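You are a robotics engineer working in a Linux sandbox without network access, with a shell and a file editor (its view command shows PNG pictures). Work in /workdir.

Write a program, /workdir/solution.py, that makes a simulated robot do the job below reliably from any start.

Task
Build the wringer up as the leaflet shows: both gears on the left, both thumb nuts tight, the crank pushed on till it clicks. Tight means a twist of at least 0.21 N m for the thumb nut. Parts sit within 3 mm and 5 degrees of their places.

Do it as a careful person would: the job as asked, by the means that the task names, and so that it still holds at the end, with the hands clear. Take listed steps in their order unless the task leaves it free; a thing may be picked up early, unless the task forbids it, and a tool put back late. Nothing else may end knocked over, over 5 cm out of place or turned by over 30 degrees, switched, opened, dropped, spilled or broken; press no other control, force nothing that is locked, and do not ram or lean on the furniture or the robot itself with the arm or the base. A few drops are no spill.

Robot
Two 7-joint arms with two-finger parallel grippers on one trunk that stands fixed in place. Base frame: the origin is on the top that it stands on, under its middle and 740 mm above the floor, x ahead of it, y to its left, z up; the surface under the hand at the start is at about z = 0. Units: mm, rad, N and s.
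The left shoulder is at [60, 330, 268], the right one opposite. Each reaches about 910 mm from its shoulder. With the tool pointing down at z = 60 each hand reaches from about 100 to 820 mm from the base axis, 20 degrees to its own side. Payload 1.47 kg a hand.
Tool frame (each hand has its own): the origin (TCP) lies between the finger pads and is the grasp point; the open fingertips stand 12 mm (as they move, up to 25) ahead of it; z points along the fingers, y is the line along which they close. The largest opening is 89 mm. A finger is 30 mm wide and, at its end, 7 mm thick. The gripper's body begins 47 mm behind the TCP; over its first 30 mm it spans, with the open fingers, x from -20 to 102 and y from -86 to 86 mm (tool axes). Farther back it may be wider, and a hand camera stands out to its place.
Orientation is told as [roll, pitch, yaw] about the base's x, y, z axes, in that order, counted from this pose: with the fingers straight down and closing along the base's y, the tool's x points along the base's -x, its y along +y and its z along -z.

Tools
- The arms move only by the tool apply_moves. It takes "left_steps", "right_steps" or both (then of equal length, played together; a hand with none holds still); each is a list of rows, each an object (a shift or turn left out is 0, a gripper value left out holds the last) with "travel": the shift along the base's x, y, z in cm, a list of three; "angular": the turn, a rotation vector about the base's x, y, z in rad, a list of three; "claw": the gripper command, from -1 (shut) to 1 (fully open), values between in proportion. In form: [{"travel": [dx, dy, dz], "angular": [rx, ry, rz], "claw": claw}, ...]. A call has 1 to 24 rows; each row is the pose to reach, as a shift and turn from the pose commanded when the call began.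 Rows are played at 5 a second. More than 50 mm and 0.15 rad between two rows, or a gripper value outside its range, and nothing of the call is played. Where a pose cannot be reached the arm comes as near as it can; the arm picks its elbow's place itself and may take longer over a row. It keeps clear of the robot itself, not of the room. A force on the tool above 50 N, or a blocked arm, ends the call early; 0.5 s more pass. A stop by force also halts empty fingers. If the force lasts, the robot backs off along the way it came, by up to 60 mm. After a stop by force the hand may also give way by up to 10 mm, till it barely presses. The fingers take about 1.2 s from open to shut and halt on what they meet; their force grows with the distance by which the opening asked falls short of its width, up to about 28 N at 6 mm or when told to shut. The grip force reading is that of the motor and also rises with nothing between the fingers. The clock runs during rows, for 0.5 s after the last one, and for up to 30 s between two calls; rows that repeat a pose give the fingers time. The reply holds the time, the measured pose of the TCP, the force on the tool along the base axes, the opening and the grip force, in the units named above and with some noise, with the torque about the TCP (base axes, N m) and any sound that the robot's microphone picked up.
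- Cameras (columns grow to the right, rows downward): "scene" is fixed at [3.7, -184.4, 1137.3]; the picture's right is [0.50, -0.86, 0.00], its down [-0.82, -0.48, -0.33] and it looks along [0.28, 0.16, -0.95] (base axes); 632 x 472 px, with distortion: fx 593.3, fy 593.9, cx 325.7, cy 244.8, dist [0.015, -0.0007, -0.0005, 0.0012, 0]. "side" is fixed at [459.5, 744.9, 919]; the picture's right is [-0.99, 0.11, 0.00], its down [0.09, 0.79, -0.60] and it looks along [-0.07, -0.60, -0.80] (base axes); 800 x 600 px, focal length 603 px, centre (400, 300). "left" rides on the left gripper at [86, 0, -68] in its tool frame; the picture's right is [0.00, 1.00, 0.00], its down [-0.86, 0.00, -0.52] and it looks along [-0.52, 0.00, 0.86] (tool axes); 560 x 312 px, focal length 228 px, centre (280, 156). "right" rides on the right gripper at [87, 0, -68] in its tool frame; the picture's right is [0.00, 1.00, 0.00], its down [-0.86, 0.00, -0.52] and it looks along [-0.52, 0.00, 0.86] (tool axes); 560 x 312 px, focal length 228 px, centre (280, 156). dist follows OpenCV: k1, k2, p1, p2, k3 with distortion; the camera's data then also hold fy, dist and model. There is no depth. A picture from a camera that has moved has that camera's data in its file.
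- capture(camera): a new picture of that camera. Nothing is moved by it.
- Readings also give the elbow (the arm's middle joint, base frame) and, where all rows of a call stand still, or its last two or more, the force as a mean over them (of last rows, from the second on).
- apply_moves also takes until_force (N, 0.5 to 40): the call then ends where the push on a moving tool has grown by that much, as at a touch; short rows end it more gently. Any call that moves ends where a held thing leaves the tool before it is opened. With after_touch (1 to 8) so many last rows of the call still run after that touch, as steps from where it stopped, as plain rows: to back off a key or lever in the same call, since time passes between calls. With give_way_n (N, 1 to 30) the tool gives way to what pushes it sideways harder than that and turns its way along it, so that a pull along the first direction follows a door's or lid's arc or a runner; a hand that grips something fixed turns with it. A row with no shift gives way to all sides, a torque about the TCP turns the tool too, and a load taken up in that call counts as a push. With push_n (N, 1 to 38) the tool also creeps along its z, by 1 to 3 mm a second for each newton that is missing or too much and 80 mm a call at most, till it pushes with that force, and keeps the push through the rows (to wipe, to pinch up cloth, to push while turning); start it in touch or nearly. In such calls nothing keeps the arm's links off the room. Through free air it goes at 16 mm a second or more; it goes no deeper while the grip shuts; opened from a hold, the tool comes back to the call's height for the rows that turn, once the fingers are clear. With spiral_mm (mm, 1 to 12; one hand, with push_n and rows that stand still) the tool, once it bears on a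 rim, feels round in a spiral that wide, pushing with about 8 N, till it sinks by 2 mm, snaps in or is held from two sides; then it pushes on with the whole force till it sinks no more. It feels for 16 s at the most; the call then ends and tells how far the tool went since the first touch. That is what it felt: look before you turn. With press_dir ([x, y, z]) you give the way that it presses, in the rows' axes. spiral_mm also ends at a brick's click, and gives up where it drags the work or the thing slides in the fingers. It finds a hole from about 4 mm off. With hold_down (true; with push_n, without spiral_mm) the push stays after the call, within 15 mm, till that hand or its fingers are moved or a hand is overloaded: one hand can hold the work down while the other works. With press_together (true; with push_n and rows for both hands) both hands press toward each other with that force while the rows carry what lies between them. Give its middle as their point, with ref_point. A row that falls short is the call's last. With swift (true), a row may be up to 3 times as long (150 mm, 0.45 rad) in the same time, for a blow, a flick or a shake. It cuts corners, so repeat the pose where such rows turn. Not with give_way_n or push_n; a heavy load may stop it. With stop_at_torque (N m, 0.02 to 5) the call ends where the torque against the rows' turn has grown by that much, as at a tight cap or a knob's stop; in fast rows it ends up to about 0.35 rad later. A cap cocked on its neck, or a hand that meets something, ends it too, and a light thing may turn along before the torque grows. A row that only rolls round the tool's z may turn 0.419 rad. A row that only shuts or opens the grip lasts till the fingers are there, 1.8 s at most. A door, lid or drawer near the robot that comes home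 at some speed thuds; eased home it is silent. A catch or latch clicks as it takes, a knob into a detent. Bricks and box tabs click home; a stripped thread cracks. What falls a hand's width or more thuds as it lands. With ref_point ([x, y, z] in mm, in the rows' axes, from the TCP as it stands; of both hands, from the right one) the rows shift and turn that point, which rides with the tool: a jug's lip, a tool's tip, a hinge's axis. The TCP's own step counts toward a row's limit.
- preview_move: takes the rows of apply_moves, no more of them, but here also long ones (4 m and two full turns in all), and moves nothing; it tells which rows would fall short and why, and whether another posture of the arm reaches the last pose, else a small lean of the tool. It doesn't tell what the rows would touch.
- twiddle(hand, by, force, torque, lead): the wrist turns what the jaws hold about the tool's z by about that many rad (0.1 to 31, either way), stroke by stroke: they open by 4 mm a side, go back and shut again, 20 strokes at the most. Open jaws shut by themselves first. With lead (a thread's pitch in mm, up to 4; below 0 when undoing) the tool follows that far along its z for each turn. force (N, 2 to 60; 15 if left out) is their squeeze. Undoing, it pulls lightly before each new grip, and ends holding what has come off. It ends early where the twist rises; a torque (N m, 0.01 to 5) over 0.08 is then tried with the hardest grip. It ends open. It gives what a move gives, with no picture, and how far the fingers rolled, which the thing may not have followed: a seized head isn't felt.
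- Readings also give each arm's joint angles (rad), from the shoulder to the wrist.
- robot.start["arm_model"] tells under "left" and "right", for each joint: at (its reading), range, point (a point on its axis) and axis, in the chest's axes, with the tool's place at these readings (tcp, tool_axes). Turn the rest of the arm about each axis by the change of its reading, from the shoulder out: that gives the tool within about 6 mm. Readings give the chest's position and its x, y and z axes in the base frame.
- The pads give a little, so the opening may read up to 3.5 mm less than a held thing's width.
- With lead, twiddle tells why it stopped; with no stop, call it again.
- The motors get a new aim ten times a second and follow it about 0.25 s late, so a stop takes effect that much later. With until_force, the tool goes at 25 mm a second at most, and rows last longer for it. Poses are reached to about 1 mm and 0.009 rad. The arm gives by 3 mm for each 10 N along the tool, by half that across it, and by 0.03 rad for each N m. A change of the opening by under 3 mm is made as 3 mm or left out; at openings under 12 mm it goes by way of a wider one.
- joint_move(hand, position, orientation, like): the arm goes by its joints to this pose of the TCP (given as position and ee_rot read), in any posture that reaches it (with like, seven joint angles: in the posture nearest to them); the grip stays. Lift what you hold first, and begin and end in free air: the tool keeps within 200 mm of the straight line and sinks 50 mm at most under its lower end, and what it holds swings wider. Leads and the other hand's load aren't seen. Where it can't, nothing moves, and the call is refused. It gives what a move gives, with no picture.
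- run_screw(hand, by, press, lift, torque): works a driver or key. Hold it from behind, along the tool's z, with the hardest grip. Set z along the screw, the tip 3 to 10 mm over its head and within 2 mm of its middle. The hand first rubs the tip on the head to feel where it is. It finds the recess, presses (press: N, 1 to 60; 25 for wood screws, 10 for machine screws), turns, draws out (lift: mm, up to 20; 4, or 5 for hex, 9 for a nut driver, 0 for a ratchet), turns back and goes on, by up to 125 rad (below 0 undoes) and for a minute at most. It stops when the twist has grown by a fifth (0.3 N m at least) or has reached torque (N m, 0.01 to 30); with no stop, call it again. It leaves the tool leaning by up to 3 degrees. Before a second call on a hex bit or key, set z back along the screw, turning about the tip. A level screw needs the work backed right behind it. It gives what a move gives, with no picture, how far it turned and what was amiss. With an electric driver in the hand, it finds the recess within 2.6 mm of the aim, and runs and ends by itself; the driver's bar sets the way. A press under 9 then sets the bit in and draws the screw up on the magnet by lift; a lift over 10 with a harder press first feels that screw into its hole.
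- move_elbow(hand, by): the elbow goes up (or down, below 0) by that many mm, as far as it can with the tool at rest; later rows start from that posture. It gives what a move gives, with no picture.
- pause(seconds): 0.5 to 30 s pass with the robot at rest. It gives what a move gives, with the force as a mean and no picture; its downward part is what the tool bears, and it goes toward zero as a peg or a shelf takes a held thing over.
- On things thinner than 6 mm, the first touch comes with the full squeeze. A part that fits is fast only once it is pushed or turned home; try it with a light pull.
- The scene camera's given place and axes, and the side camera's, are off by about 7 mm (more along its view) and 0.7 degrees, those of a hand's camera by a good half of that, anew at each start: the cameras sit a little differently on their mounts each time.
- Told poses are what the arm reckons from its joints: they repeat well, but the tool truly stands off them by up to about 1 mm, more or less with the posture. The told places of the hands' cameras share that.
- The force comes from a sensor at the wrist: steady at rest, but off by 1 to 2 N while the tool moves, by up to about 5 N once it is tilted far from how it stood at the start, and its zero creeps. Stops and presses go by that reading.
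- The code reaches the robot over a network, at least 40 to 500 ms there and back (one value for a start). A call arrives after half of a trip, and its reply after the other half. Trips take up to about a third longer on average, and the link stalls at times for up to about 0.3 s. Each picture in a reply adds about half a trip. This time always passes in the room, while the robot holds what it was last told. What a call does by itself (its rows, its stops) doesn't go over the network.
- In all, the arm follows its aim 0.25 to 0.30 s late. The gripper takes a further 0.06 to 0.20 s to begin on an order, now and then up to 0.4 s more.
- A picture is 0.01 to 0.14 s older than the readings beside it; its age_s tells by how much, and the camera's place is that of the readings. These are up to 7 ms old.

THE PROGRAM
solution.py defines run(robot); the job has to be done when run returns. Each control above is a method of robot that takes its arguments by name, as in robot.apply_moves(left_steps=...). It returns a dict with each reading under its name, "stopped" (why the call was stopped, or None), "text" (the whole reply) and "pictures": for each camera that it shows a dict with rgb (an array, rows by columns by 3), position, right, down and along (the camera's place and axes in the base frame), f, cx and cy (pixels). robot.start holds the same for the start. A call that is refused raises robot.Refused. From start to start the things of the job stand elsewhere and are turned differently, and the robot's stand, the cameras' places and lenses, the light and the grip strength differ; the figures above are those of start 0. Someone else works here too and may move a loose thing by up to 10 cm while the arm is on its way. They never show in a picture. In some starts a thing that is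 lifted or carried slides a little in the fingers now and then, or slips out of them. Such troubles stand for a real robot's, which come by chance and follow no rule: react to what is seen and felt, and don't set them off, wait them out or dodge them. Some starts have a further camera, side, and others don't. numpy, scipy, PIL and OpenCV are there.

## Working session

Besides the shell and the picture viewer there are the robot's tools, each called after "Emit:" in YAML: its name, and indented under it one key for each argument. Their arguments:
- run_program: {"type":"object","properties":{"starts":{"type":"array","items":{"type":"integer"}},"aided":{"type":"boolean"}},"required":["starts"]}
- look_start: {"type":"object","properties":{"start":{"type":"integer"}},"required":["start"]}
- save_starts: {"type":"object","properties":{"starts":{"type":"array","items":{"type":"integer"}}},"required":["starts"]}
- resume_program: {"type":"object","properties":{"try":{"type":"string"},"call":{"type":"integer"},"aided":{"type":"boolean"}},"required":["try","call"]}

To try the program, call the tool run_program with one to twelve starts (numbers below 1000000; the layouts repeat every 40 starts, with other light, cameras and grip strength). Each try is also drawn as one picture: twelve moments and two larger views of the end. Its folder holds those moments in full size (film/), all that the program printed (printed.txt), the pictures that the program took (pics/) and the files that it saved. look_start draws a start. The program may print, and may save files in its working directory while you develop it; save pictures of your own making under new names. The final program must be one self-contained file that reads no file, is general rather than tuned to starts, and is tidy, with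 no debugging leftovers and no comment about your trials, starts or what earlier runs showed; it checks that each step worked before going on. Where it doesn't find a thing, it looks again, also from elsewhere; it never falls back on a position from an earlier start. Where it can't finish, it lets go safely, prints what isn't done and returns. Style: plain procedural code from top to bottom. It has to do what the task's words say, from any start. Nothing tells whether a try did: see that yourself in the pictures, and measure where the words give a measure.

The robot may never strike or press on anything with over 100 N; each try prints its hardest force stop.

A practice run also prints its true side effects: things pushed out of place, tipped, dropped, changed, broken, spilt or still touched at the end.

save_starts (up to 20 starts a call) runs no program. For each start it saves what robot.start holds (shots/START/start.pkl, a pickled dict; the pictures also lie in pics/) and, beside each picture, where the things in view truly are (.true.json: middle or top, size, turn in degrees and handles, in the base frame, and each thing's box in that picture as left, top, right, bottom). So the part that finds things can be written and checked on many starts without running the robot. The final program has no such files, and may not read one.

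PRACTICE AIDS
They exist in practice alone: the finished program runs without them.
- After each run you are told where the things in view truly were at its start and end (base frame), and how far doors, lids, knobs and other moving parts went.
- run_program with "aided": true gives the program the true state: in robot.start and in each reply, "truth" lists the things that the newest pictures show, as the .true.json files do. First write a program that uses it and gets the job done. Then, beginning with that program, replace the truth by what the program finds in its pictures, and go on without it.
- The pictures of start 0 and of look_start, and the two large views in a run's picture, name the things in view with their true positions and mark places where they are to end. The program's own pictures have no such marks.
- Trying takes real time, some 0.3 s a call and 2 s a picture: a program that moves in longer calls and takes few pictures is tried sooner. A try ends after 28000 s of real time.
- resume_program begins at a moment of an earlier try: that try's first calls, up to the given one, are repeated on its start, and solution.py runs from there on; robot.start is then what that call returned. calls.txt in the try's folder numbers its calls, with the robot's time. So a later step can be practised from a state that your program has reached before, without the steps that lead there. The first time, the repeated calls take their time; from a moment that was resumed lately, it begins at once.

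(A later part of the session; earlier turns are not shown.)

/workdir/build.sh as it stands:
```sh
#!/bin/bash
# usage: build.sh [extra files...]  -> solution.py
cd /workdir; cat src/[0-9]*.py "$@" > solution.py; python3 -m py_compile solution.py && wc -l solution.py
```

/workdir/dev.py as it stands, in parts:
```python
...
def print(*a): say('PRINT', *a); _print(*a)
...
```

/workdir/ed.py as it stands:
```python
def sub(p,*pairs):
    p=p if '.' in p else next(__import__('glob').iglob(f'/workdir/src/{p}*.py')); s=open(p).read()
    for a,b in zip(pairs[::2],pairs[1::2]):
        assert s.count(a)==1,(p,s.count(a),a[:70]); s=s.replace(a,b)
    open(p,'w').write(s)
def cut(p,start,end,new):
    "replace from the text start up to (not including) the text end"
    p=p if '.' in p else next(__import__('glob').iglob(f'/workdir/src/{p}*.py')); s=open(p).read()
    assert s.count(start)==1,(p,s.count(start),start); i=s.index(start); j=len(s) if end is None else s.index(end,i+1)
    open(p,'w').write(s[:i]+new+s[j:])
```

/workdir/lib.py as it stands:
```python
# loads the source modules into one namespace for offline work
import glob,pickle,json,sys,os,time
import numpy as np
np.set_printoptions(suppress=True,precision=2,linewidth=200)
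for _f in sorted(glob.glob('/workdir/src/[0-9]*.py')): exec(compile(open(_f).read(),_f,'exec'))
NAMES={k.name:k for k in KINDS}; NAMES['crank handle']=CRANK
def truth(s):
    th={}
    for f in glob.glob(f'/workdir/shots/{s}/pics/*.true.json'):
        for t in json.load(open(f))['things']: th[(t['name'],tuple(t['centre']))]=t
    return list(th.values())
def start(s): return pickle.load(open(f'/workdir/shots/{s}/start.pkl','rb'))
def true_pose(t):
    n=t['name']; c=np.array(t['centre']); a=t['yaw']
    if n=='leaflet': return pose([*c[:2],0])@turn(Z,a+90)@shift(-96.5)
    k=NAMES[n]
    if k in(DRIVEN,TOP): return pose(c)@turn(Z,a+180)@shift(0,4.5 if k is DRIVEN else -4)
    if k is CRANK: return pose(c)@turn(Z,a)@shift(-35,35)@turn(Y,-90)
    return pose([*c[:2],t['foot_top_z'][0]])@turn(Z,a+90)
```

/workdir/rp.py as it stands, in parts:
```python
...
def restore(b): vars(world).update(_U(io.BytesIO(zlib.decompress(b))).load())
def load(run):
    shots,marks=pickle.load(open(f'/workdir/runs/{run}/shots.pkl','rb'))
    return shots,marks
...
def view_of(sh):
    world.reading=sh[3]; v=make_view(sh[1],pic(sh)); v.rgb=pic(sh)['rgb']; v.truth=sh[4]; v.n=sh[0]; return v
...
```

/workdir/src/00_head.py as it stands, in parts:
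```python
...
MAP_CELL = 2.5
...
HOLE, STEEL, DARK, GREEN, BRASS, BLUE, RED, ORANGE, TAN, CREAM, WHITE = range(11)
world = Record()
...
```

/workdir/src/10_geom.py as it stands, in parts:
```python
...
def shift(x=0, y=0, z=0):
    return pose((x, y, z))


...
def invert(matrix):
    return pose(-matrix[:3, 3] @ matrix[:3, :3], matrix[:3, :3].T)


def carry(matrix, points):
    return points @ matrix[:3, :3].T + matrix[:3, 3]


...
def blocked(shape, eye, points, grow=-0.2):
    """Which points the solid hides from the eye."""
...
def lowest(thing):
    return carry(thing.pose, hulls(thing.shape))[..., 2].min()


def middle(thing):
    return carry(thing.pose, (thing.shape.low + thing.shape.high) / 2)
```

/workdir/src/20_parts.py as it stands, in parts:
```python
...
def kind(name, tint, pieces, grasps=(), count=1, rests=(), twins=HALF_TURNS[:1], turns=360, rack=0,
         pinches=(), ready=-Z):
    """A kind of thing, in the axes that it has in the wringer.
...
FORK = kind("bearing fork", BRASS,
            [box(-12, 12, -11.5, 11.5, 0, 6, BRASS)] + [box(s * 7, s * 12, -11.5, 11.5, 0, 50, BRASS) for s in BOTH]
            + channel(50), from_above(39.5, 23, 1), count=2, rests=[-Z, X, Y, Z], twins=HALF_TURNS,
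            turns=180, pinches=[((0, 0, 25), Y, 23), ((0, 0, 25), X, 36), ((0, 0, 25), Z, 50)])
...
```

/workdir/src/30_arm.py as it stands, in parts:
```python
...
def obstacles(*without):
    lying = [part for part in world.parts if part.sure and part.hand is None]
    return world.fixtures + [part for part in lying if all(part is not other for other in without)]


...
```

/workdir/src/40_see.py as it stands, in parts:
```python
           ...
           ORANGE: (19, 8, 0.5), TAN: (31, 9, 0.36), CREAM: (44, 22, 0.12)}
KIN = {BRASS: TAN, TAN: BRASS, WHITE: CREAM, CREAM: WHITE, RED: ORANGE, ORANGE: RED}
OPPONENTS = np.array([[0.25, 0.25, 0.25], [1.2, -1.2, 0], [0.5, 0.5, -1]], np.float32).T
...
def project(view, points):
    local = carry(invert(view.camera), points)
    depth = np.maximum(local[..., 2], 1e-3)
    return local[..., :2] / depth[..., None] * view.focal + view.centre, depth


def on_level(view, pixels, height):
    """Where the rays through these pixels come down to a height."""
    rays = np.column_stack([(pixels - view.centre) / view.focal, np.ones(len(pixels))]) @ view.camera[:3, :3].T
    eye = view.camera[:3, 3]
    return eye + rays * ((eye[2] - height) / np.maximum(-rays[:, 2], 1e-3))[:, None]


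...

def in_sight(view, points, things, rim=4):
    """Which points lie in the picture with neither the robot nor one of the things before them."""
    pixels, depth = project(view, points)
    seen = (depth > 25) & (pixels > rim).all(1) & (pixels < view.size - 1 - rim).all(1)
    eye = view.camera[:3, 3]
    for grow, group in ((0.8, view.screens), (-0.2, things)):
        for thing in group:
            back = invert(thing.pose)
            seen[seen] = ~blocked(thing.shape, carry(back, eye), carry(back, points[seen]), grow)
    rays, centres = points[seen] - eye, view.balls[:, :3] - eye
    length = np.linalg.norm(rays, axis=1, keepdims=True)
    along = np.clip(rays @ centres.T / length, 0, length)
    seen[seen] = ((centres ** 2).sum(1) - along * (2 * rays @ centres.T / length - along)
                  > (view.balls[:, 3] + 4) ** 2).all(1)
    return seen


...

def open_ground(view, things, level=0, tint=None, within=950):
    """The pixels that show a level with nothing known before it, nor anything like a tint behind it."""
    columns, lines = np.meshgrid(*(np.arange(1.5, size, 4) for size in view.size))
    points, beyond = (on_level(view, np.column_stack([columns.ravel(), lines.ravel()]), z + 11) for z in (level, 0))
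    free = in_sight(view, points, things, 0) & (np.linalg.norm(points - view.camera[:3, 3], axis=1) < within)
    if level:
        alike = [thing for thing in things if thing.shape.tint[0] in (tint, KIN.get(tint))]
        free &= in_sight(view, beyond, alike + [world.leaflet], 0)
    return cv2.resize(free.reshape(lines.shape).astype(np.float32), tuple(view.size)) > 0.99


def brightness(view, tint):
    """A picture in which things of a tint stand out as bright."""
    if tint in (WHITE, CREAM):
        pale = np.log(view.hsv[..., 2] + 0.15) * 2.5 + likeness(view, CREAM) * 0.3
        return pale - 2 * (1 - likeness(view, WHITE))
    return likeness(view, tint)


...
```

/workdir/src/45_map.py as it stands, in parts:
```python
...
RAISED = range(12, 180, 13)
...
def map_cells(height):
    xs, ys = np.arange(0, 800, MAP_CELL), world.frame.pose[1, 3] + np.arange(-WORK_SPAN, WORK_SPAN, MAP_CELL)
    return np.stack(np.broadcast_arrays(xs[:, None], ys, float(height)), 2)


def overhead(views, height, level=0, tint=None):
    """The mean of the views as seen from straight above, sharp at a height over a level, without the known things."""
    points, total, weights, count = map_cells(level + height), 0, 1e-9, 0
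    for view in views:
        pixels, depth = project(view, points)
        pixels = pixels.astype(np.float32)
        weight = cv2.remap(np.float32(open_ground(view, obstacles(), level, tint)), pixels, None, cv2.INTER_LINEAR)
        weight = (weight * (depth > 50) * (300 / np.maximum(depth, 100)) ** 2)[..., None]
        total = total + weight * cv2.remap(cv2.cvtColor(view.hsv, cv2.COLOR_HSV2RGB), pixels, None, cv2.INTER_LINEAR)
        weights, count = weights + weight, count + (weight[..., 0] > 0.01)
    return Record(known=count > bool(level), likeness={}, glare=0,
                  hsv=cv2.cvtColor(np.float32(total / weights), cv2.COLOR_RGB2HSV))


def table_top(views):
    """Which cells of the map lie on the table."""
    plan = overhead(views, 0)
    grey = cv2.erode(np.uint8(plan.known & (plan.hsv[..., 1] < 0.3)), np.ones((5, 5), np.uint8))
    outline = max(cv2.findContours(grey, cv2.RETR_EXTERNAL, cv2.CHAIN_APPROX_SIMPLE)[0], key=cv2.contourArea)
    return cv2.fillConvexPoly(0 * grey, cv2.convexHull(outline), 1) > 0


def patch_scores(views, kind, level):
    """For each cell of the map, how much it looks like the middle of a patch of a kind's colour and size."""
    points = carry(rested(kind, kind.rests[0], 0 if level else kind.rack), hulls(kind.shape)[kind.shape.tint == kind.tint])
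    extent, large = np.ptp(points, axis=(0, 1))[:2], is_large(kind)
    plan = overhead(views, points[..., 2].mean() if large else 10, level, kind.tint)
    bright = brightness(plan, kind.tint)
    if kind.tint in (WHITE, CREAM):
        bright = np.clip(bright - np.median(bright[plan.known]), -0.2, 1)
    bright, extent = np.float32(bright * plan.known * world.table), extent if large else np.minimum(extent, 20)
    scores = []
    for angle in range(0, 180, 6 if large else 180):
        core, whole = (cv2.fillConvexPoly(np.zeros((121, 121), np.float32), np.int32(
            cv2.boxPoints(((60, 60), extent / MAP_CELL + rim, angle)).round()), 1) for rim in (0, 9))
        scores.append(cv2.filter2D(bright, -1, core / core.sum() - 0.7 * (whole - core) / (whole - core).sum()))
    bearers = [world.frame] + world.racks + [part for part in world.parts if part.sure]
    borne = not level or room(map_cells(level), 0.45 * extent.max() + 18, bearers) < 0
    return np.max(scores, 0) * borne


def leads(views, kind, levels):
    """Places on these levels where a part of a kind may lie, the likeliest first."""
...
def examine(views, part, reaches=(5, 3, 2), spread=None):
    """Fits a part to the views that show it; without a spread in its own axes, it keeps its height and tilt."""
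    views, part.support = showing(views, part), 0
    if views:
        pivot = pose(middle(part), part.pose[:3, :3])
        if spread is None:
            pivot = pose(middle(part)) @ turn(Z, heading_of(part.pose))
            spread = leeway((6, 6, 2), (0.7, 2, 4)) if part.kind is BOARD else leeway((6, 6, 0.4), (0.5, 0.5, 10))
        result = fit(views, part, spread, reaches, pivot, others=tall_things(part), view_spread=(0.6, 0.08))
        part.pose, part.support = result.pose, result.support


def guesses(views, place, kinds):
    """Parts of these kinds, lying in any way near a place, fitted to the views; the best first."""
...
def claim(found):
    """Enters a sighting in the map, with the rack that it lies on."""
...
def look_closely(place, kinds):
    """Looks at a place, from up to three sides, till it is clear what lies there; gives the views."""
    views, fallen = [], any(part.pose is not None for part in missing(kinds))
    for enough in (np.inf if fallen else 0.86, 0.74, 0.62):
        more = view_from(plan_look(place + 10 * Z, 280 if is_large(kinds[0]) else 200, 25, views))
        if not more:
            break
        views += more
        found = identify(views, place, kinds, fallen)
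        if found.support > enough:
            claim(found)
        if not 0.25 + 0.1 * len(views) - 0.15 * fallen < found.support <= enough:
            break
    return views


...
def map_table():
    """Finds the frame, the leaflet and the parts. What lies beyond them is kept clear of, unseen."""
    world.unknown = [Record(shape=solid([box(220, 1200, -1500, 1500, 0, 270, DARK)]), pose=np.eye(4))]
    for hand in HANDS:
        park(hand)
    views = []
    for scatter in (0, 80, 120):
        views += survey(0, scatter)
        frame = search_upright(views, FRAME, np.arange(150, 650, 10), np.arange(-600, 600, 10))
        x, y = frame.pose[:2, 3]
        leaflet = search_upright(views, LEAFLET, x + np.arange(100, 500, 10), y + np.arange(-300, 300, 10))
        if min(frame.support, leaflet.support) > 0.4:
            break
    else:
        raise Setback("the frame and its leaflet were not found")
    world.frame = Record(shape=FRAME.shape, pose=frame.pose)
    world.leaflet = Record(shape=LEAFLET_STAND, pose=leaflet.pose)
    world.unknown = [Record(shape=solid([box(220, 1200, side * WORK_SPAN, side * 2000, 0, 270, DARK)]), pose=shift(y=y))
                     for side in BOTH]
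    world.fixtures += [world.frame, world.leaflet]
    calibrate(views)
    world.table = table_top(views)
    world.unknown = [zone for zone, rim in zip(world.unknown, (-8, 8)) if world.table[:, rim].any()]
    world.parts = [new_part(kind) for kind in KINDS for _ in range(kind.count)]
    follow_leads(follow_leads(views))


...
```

View /workdir/v/a.png

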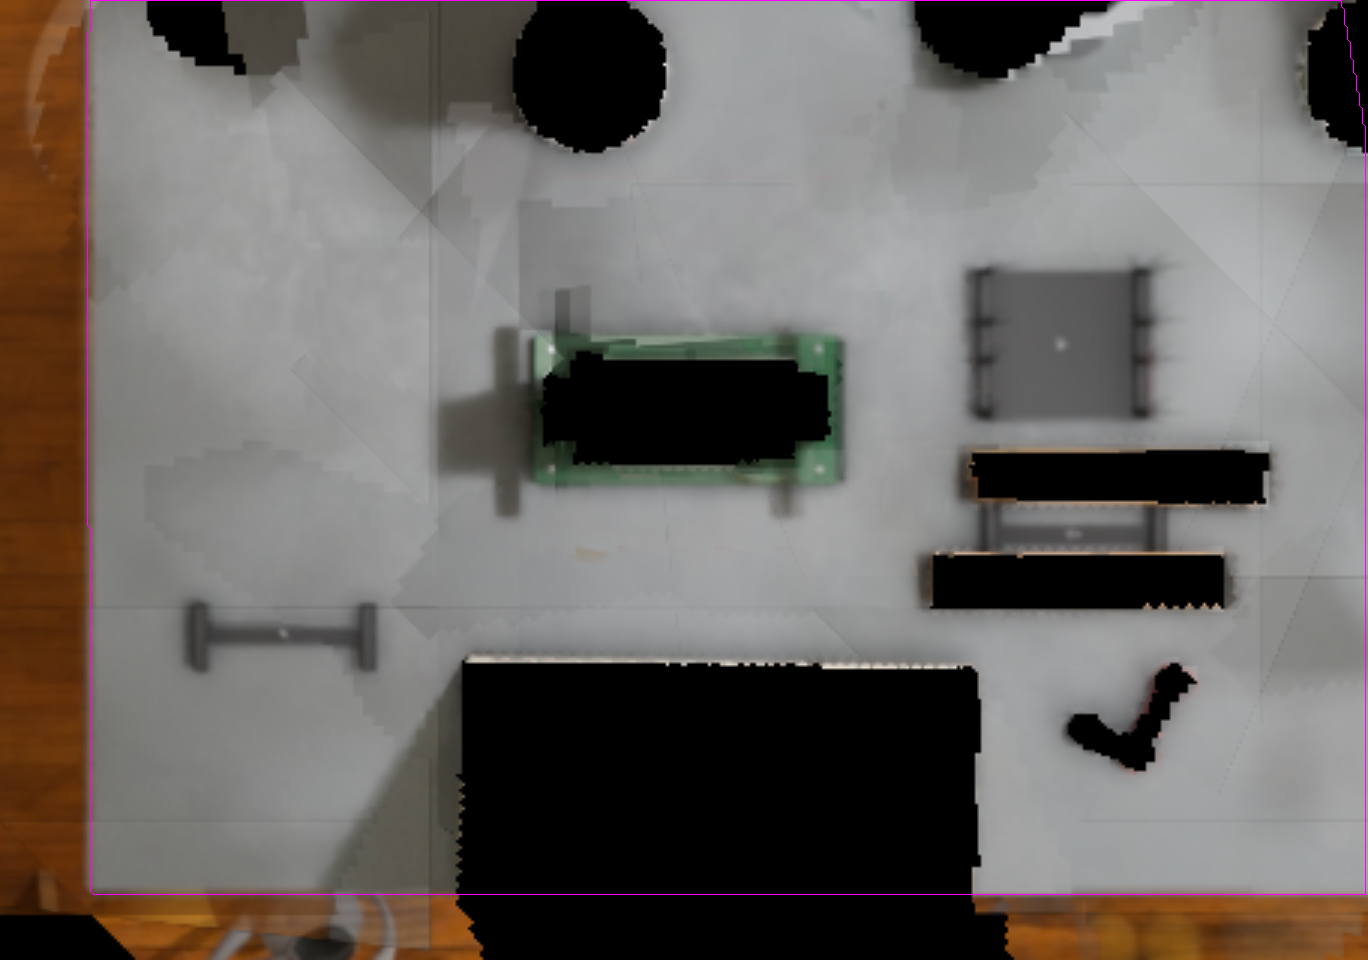

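```bash
cd /workdir; cat > e.py <<'EOF'
from ed import *
cut('45','def overhead(','def patch_scores(','''def overhead(views, height, level=0, tint=None):
    """The mean of the views as seen from straight above, sharp at a height over a level.

    It leaves out the known things, and all that is not seen against the table.
    """
    points, total, weights, count = map_cells(level + height), 0, 1e-9, 0
    for view in views:
        pixels, depth = project(view, points)
        behind = (on_level(view, pixels.reshape(-1, 2), 0).reshape(points.shape) - points[0, 0]) / MAP_CELL
        weight = (warp(open_ground(view, obstacles(), level, tint), pixels)
                  * warp(world.table, behind[..., 1::-1], cv2.BORDER_REPLICATE)
                  * (depth > 50) * (300 / np.maximum(depth, 100)) ** 2)[..., None]
        total = total + weight * warp(cv2.cvtColor(view.hsv, cv2.COLOR_HSV2RGB), pixels)
        weights, count = weights + weight, count + (weight[..., 0] > 0.01)
    return Record(known=count > bool(level), likeness={}, glare=0,
                  hsv=cv2.cvtColor(np.float32(total / weights), cv2.COLOR_RGB2HSV))


def map_top(views):
    """Notes which cells of the map lie on the table."""
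    world.table = np.ones(map_cells(0).shape[:2], bool)
    plan, brush = overhead(views, 0), np.ones((5, 5), np.uint8)
    grey = cv2.erode(np.uint8(plan.known & (plan.hsv[..., 1] < 0.3)), brush)
    outline = max(cv2.findContours(grey, cv2.RETR_EXTERNAL, cv2.CHAIN_APPROX_SIMPLE)[0], key=cv2.contourArea)
    world.table = cv2.erode(cv2.fillConvexPoly(0 * grey, cv2.convexHull(outline), 1), brush) > 0


''')
sub('45','    world.table = table_top(views)\n','    map_top(views)\n',
'''        part.pose, part.support = result.pose, result.support

''','''        part.pose, part.support = result.pose, result.support
        part.pose = shift(z=max(-lowest(part), 0)) @ part.pose

''',
'''        if found.support > enough:
            claim(found)
''','''        if any(np.linalg.norm(middle(found) - middle(part)) < 14 for part in world.parts if part.sure):
            break
        if found.support > enough:
            claim(found)
''',
'bright, extent = np.float32(bright * plan.known * world.table)','bright, extent = np.float32(bright * plan.known)')
sub('40','''def in_sight(''','''def warp(image, pixels, border=cv2.BORDER_CONSTANT):
    return cv2.remap(np.float32(image), np.float32(pixels), None, cv2.INTER_LINEAR, borderMode=border)


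def in_sight(''','''    pixels = pixels.astype(np.float32)
    flat = cv2.remap(brightness(view, kind.tint), pixels, None, cv2.INTER_LINEAR, borderMode=cv2.BORDER_REPLICATE)
    known = cv2.remap(free.astype(np.float32), pixels, None, cv2.INTER_LINEAR)
''','''    flat, known = warp(brightness(view, kind.tint), pixels, cv2.BORDER_REPLICATE), warp(free, pixels)
''')
EOF
python3 e.py; ./build.sh dev.py; cat > t_x.py <<'EOF'
from rp import *
shots,marks=load('020_start108')
m=[m for m in marks if m[0]=='find_again' and m[1]<=1045][-1]; restore(m[2])
world.table=cv2.erode(np.uint8(world.table),np.ones((5,5),np.uint8))>0
for a,b in ((1125,1163),(1070,1080),(1038,1042)):
    vs=[view_of(s) for s in shots if a<=s[0]<=b]; print(len(vs)); t=time.time()
    print(np.array(leads(vs,FORK,(0,))[:4]).tolist()); print(np.array(leads(vs,FORK,RAISED)[:4]).tolist(),time.time()-t)
EOF
python3 t_x.py; cat t_map.py | head -30
```

```text
2102 solution.py
11
[[407.5, -5.550343560901041, 0.0], [410.0, 139.44965643909896, 0.0], [425.0, 14.449656439098959, 0.0], [450.0, 139.44965643909896, 0.0]]
[[370.0, -263.05034356090107, 129.0], [367.5, -293.05034356090107, 129.0], [365.0, -325.55034356090107, 129.0], [370.0, -213.05034356090104, 129.0]] 23.197607278823853
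3
[]
[[0.0, -418.05034356090107, 25.0], [0.0, -633.0503435609011, 25.0], [377.5, -345.55034356090107, 116.0], [382.5, -290.55034356090107, 155.0]] 8.9291090965271
1
[[412.5, 139.44965643909896, 0.0], [332.5, -5.550343560901041, 0.0], [295.0, -5.550343560901041, 0.0], [410.0, 201.94965643909896, 0.0]]
[] 5.542112350463867
from t_ortho import *
import lib
for s in map(int,sys.argv[1:]):
    data,th,V,fr,L=cached(s); world.fixtures+=[fr,stand(L)]; world.frame=fr
    VV=[v for v,d in zip(V,data) if d[0] in('frame','survey')]; world.table=table_top(VV)
    T=[new_part(NAMES[t['name']],true_pose(t)) for t in th if t['name']!='leaflet']
    for ks in ([BOARD],[BAR],[DRIVEN],[TOP],[PAN],[CRANK],[FORK,BLOCK,NUT],[SPRING]):
        t0=time.time(); lib.print_score=sc=[]; P=leads(VV,ks[0]); mine=[p for p in T if p.kind in ks]
        print(s,ks[0].name,round(time.time()-t0,1),' '.join(f'{min(np.linalg.norm(middle(m)[:2]-p[:2]) for m in mine):.0f}' for p in P[:len(mine)+1]))
        for m in mine:
            c=[v for v,d in zip(V,data) if NAMES.get(d[0]) is m.kind and np.linalg.norm(project(v,middle(m))[0]-v.centre)<15]
            if c:
                G=identify(c[:1],min(P,key=lambda p:np.linalg.norm(p-middle(m))),ks,22 if len(ks)>1 or ks[0] is SPRING else 35); G.sort(key=lambda g:-g.support)
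                print('  ',' | '.join(f'{g.kind.name.split()[-1]}{np.degrees(np.arccos(min(1,g.pose[2,2]))):.0f} {g.support:.2f} d{np.linalg.norm(middle(g)-middle(m)):.0f}' for g in G[:3]))
        for m in mine: m.sure=True; world.parts.append(m)
```

```bash
cd /workdir; cat > e.py <<'EOF'
from ed import *
cut('40','def open_ground(','def brightness(','''def shows_alike(view, points, tint):
    """Which rays to these points first meet a known thing that could be taken for a tint."""
    alike = np.zeros(len(points), bool)
    for thing in sorted([part for part in world.parts if part.sure] + [world.leaflet], key=lambda one: middle(one)[2]):
        back = invert(thing.pose)
        hit = blocked(thing.shape, carry(back, view.camera[:3, 3]), carry(back, points), 1.5)
        alike[hit] = thing is world.leaflet or any({tint, thing.shape.tint[0]} <= group for group in KINDRED)
    return alike


def open_ground(view, things, level=0, tint=None, within=950):
    """The pixels that show a level with nothing known before it, nor anything like a tint behind it."""
    columns, lines = np.meshgrid(*(np.arange(1.5, size, 4) for size in view.size))
    pixels = np.column_stack([columns.ravel(), lines.ravel()])
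    points = on_level(view, pixels, level + 11)
    free = in_sight(view, points, things, 0) & (np.linalg.norm(points - view.camera[:3, 3], axis=1) < within)
    if level:
        free[free] = ~shows_alike(view, on_level(view, pixels[free], 0), tint)
    return cv2.resize(free.reshape(lines.shape).astype(np.float32), tuple(view.size)) > 0.99


''')
sub('40','KIN = {BRASS: TAN, TAN: BRASS, WHITE: CREAM, CREAM: WHITE, RED: ORANGE, ORANGE: RED}','KINDRED = {BRASS, TAN, CREAM, ORANGE}, {WHITE, CREAM}, {RED, ORANGE}, {BLUE}')
sub('45','''        weight = (warp(open_ground(view, obstacles(), level, tint), pixels)
                  * warp(world.table, behind[..., 1::-1], cv2.BORDER_REPLICATE)
                  * (depth > 50) * (300 / np.maximum(depth, 100)) ** 2)[..., None]
''','''        weight = warp(open_ground(view, obstacles(), level, tint), pixels) * warp(world.table, behind[..., 1::-1])
        weight = (weight * (depth > 50) * (300 / np.maximum(depth, 100)) ** 2)[..., None]
''')
EOF
python3 e.py; ./build.sh dev.py; python3 t_x.py; python3 t_lost.py 017_start50 "bearing fork" 290 317 | head -8 &  python3 t_lost.py 017_start53 "top roller" 472 520 | head -12; wait
```

```text
2111 solution.py
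11
[[407.5, -5.550343560901041, 0.0], [410.0, 139.44965643909896, 0.0], [425.0, 14.449656439098959, 0.0], [450.0, 139.44965643909896, 0.0]]
[[360.0, -308.05034356090107, 168.0], [345.0, -165.55034356090104, 12.0], [367.5, -190.55034356090104, 64.0], [372.5, -278.05034356090107, 51.0]] 19.264586925506592
3
[]
[[365.0, -310.55034356090107, 168.0], [355.0, -170.55034356090104, 25.0], [360.0, -243.05034356090104, 12.0], [367.5, -198.05034356090104, 51.0]] 9.568414449691772
1
[[412.5, 139.44965643909896, 0.0], [332.5, -5.550343560901041, 0.0], [295.0, -5.550343560901041, 0.0], [410.0, 201.94965643909896, 0.0]]
[] 5.948380947113037
['bearing fork']
truth {'([340.0, 60.0, 101.0], 89.0, 0)', '([321.0, -96.0, 26.0], -135.0, 90)'}
8 views; leads [[ 315.   -115.04   12.  ]
 [ 315.    -85.04   12.  ]
 [ 337.5  -100.04   38.  ]
 [ 340.    -72.54   25.  ]] 33.8
[(314, 481), (298, 552), (305, 791)]
1 pressure block 0.56 [ 338.96 -104.46   23.5 ] up [ 0. -1.  0.] hd -113 0.8
['top roller', 'bearing fork']
truth {'([261.0, 412.0, 40.0], 8.0, 97)'}
11 views; leads [[260.   429.23  25.  ]
 [250.   469.23  12.  ]
 [267.5  389.23  25.  ]
 [245.   509.23  12.  ]] 46.6
[(508, 183), (513, 214), (488, 286)]
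1 top roller 0.82 [260.76 419.39  43.54] up [-0.    0.03  1.  ] hd 10 0.2
2 top roller 0.91 [262.85 412.68  42.3 ] up [-0.    0.12  0.99] hd 10 5.0
3 top roller 0.91 [262.65 411.96  41.74] up [-0.    0.12  0.99] hd 10 7.3
r1.0
```

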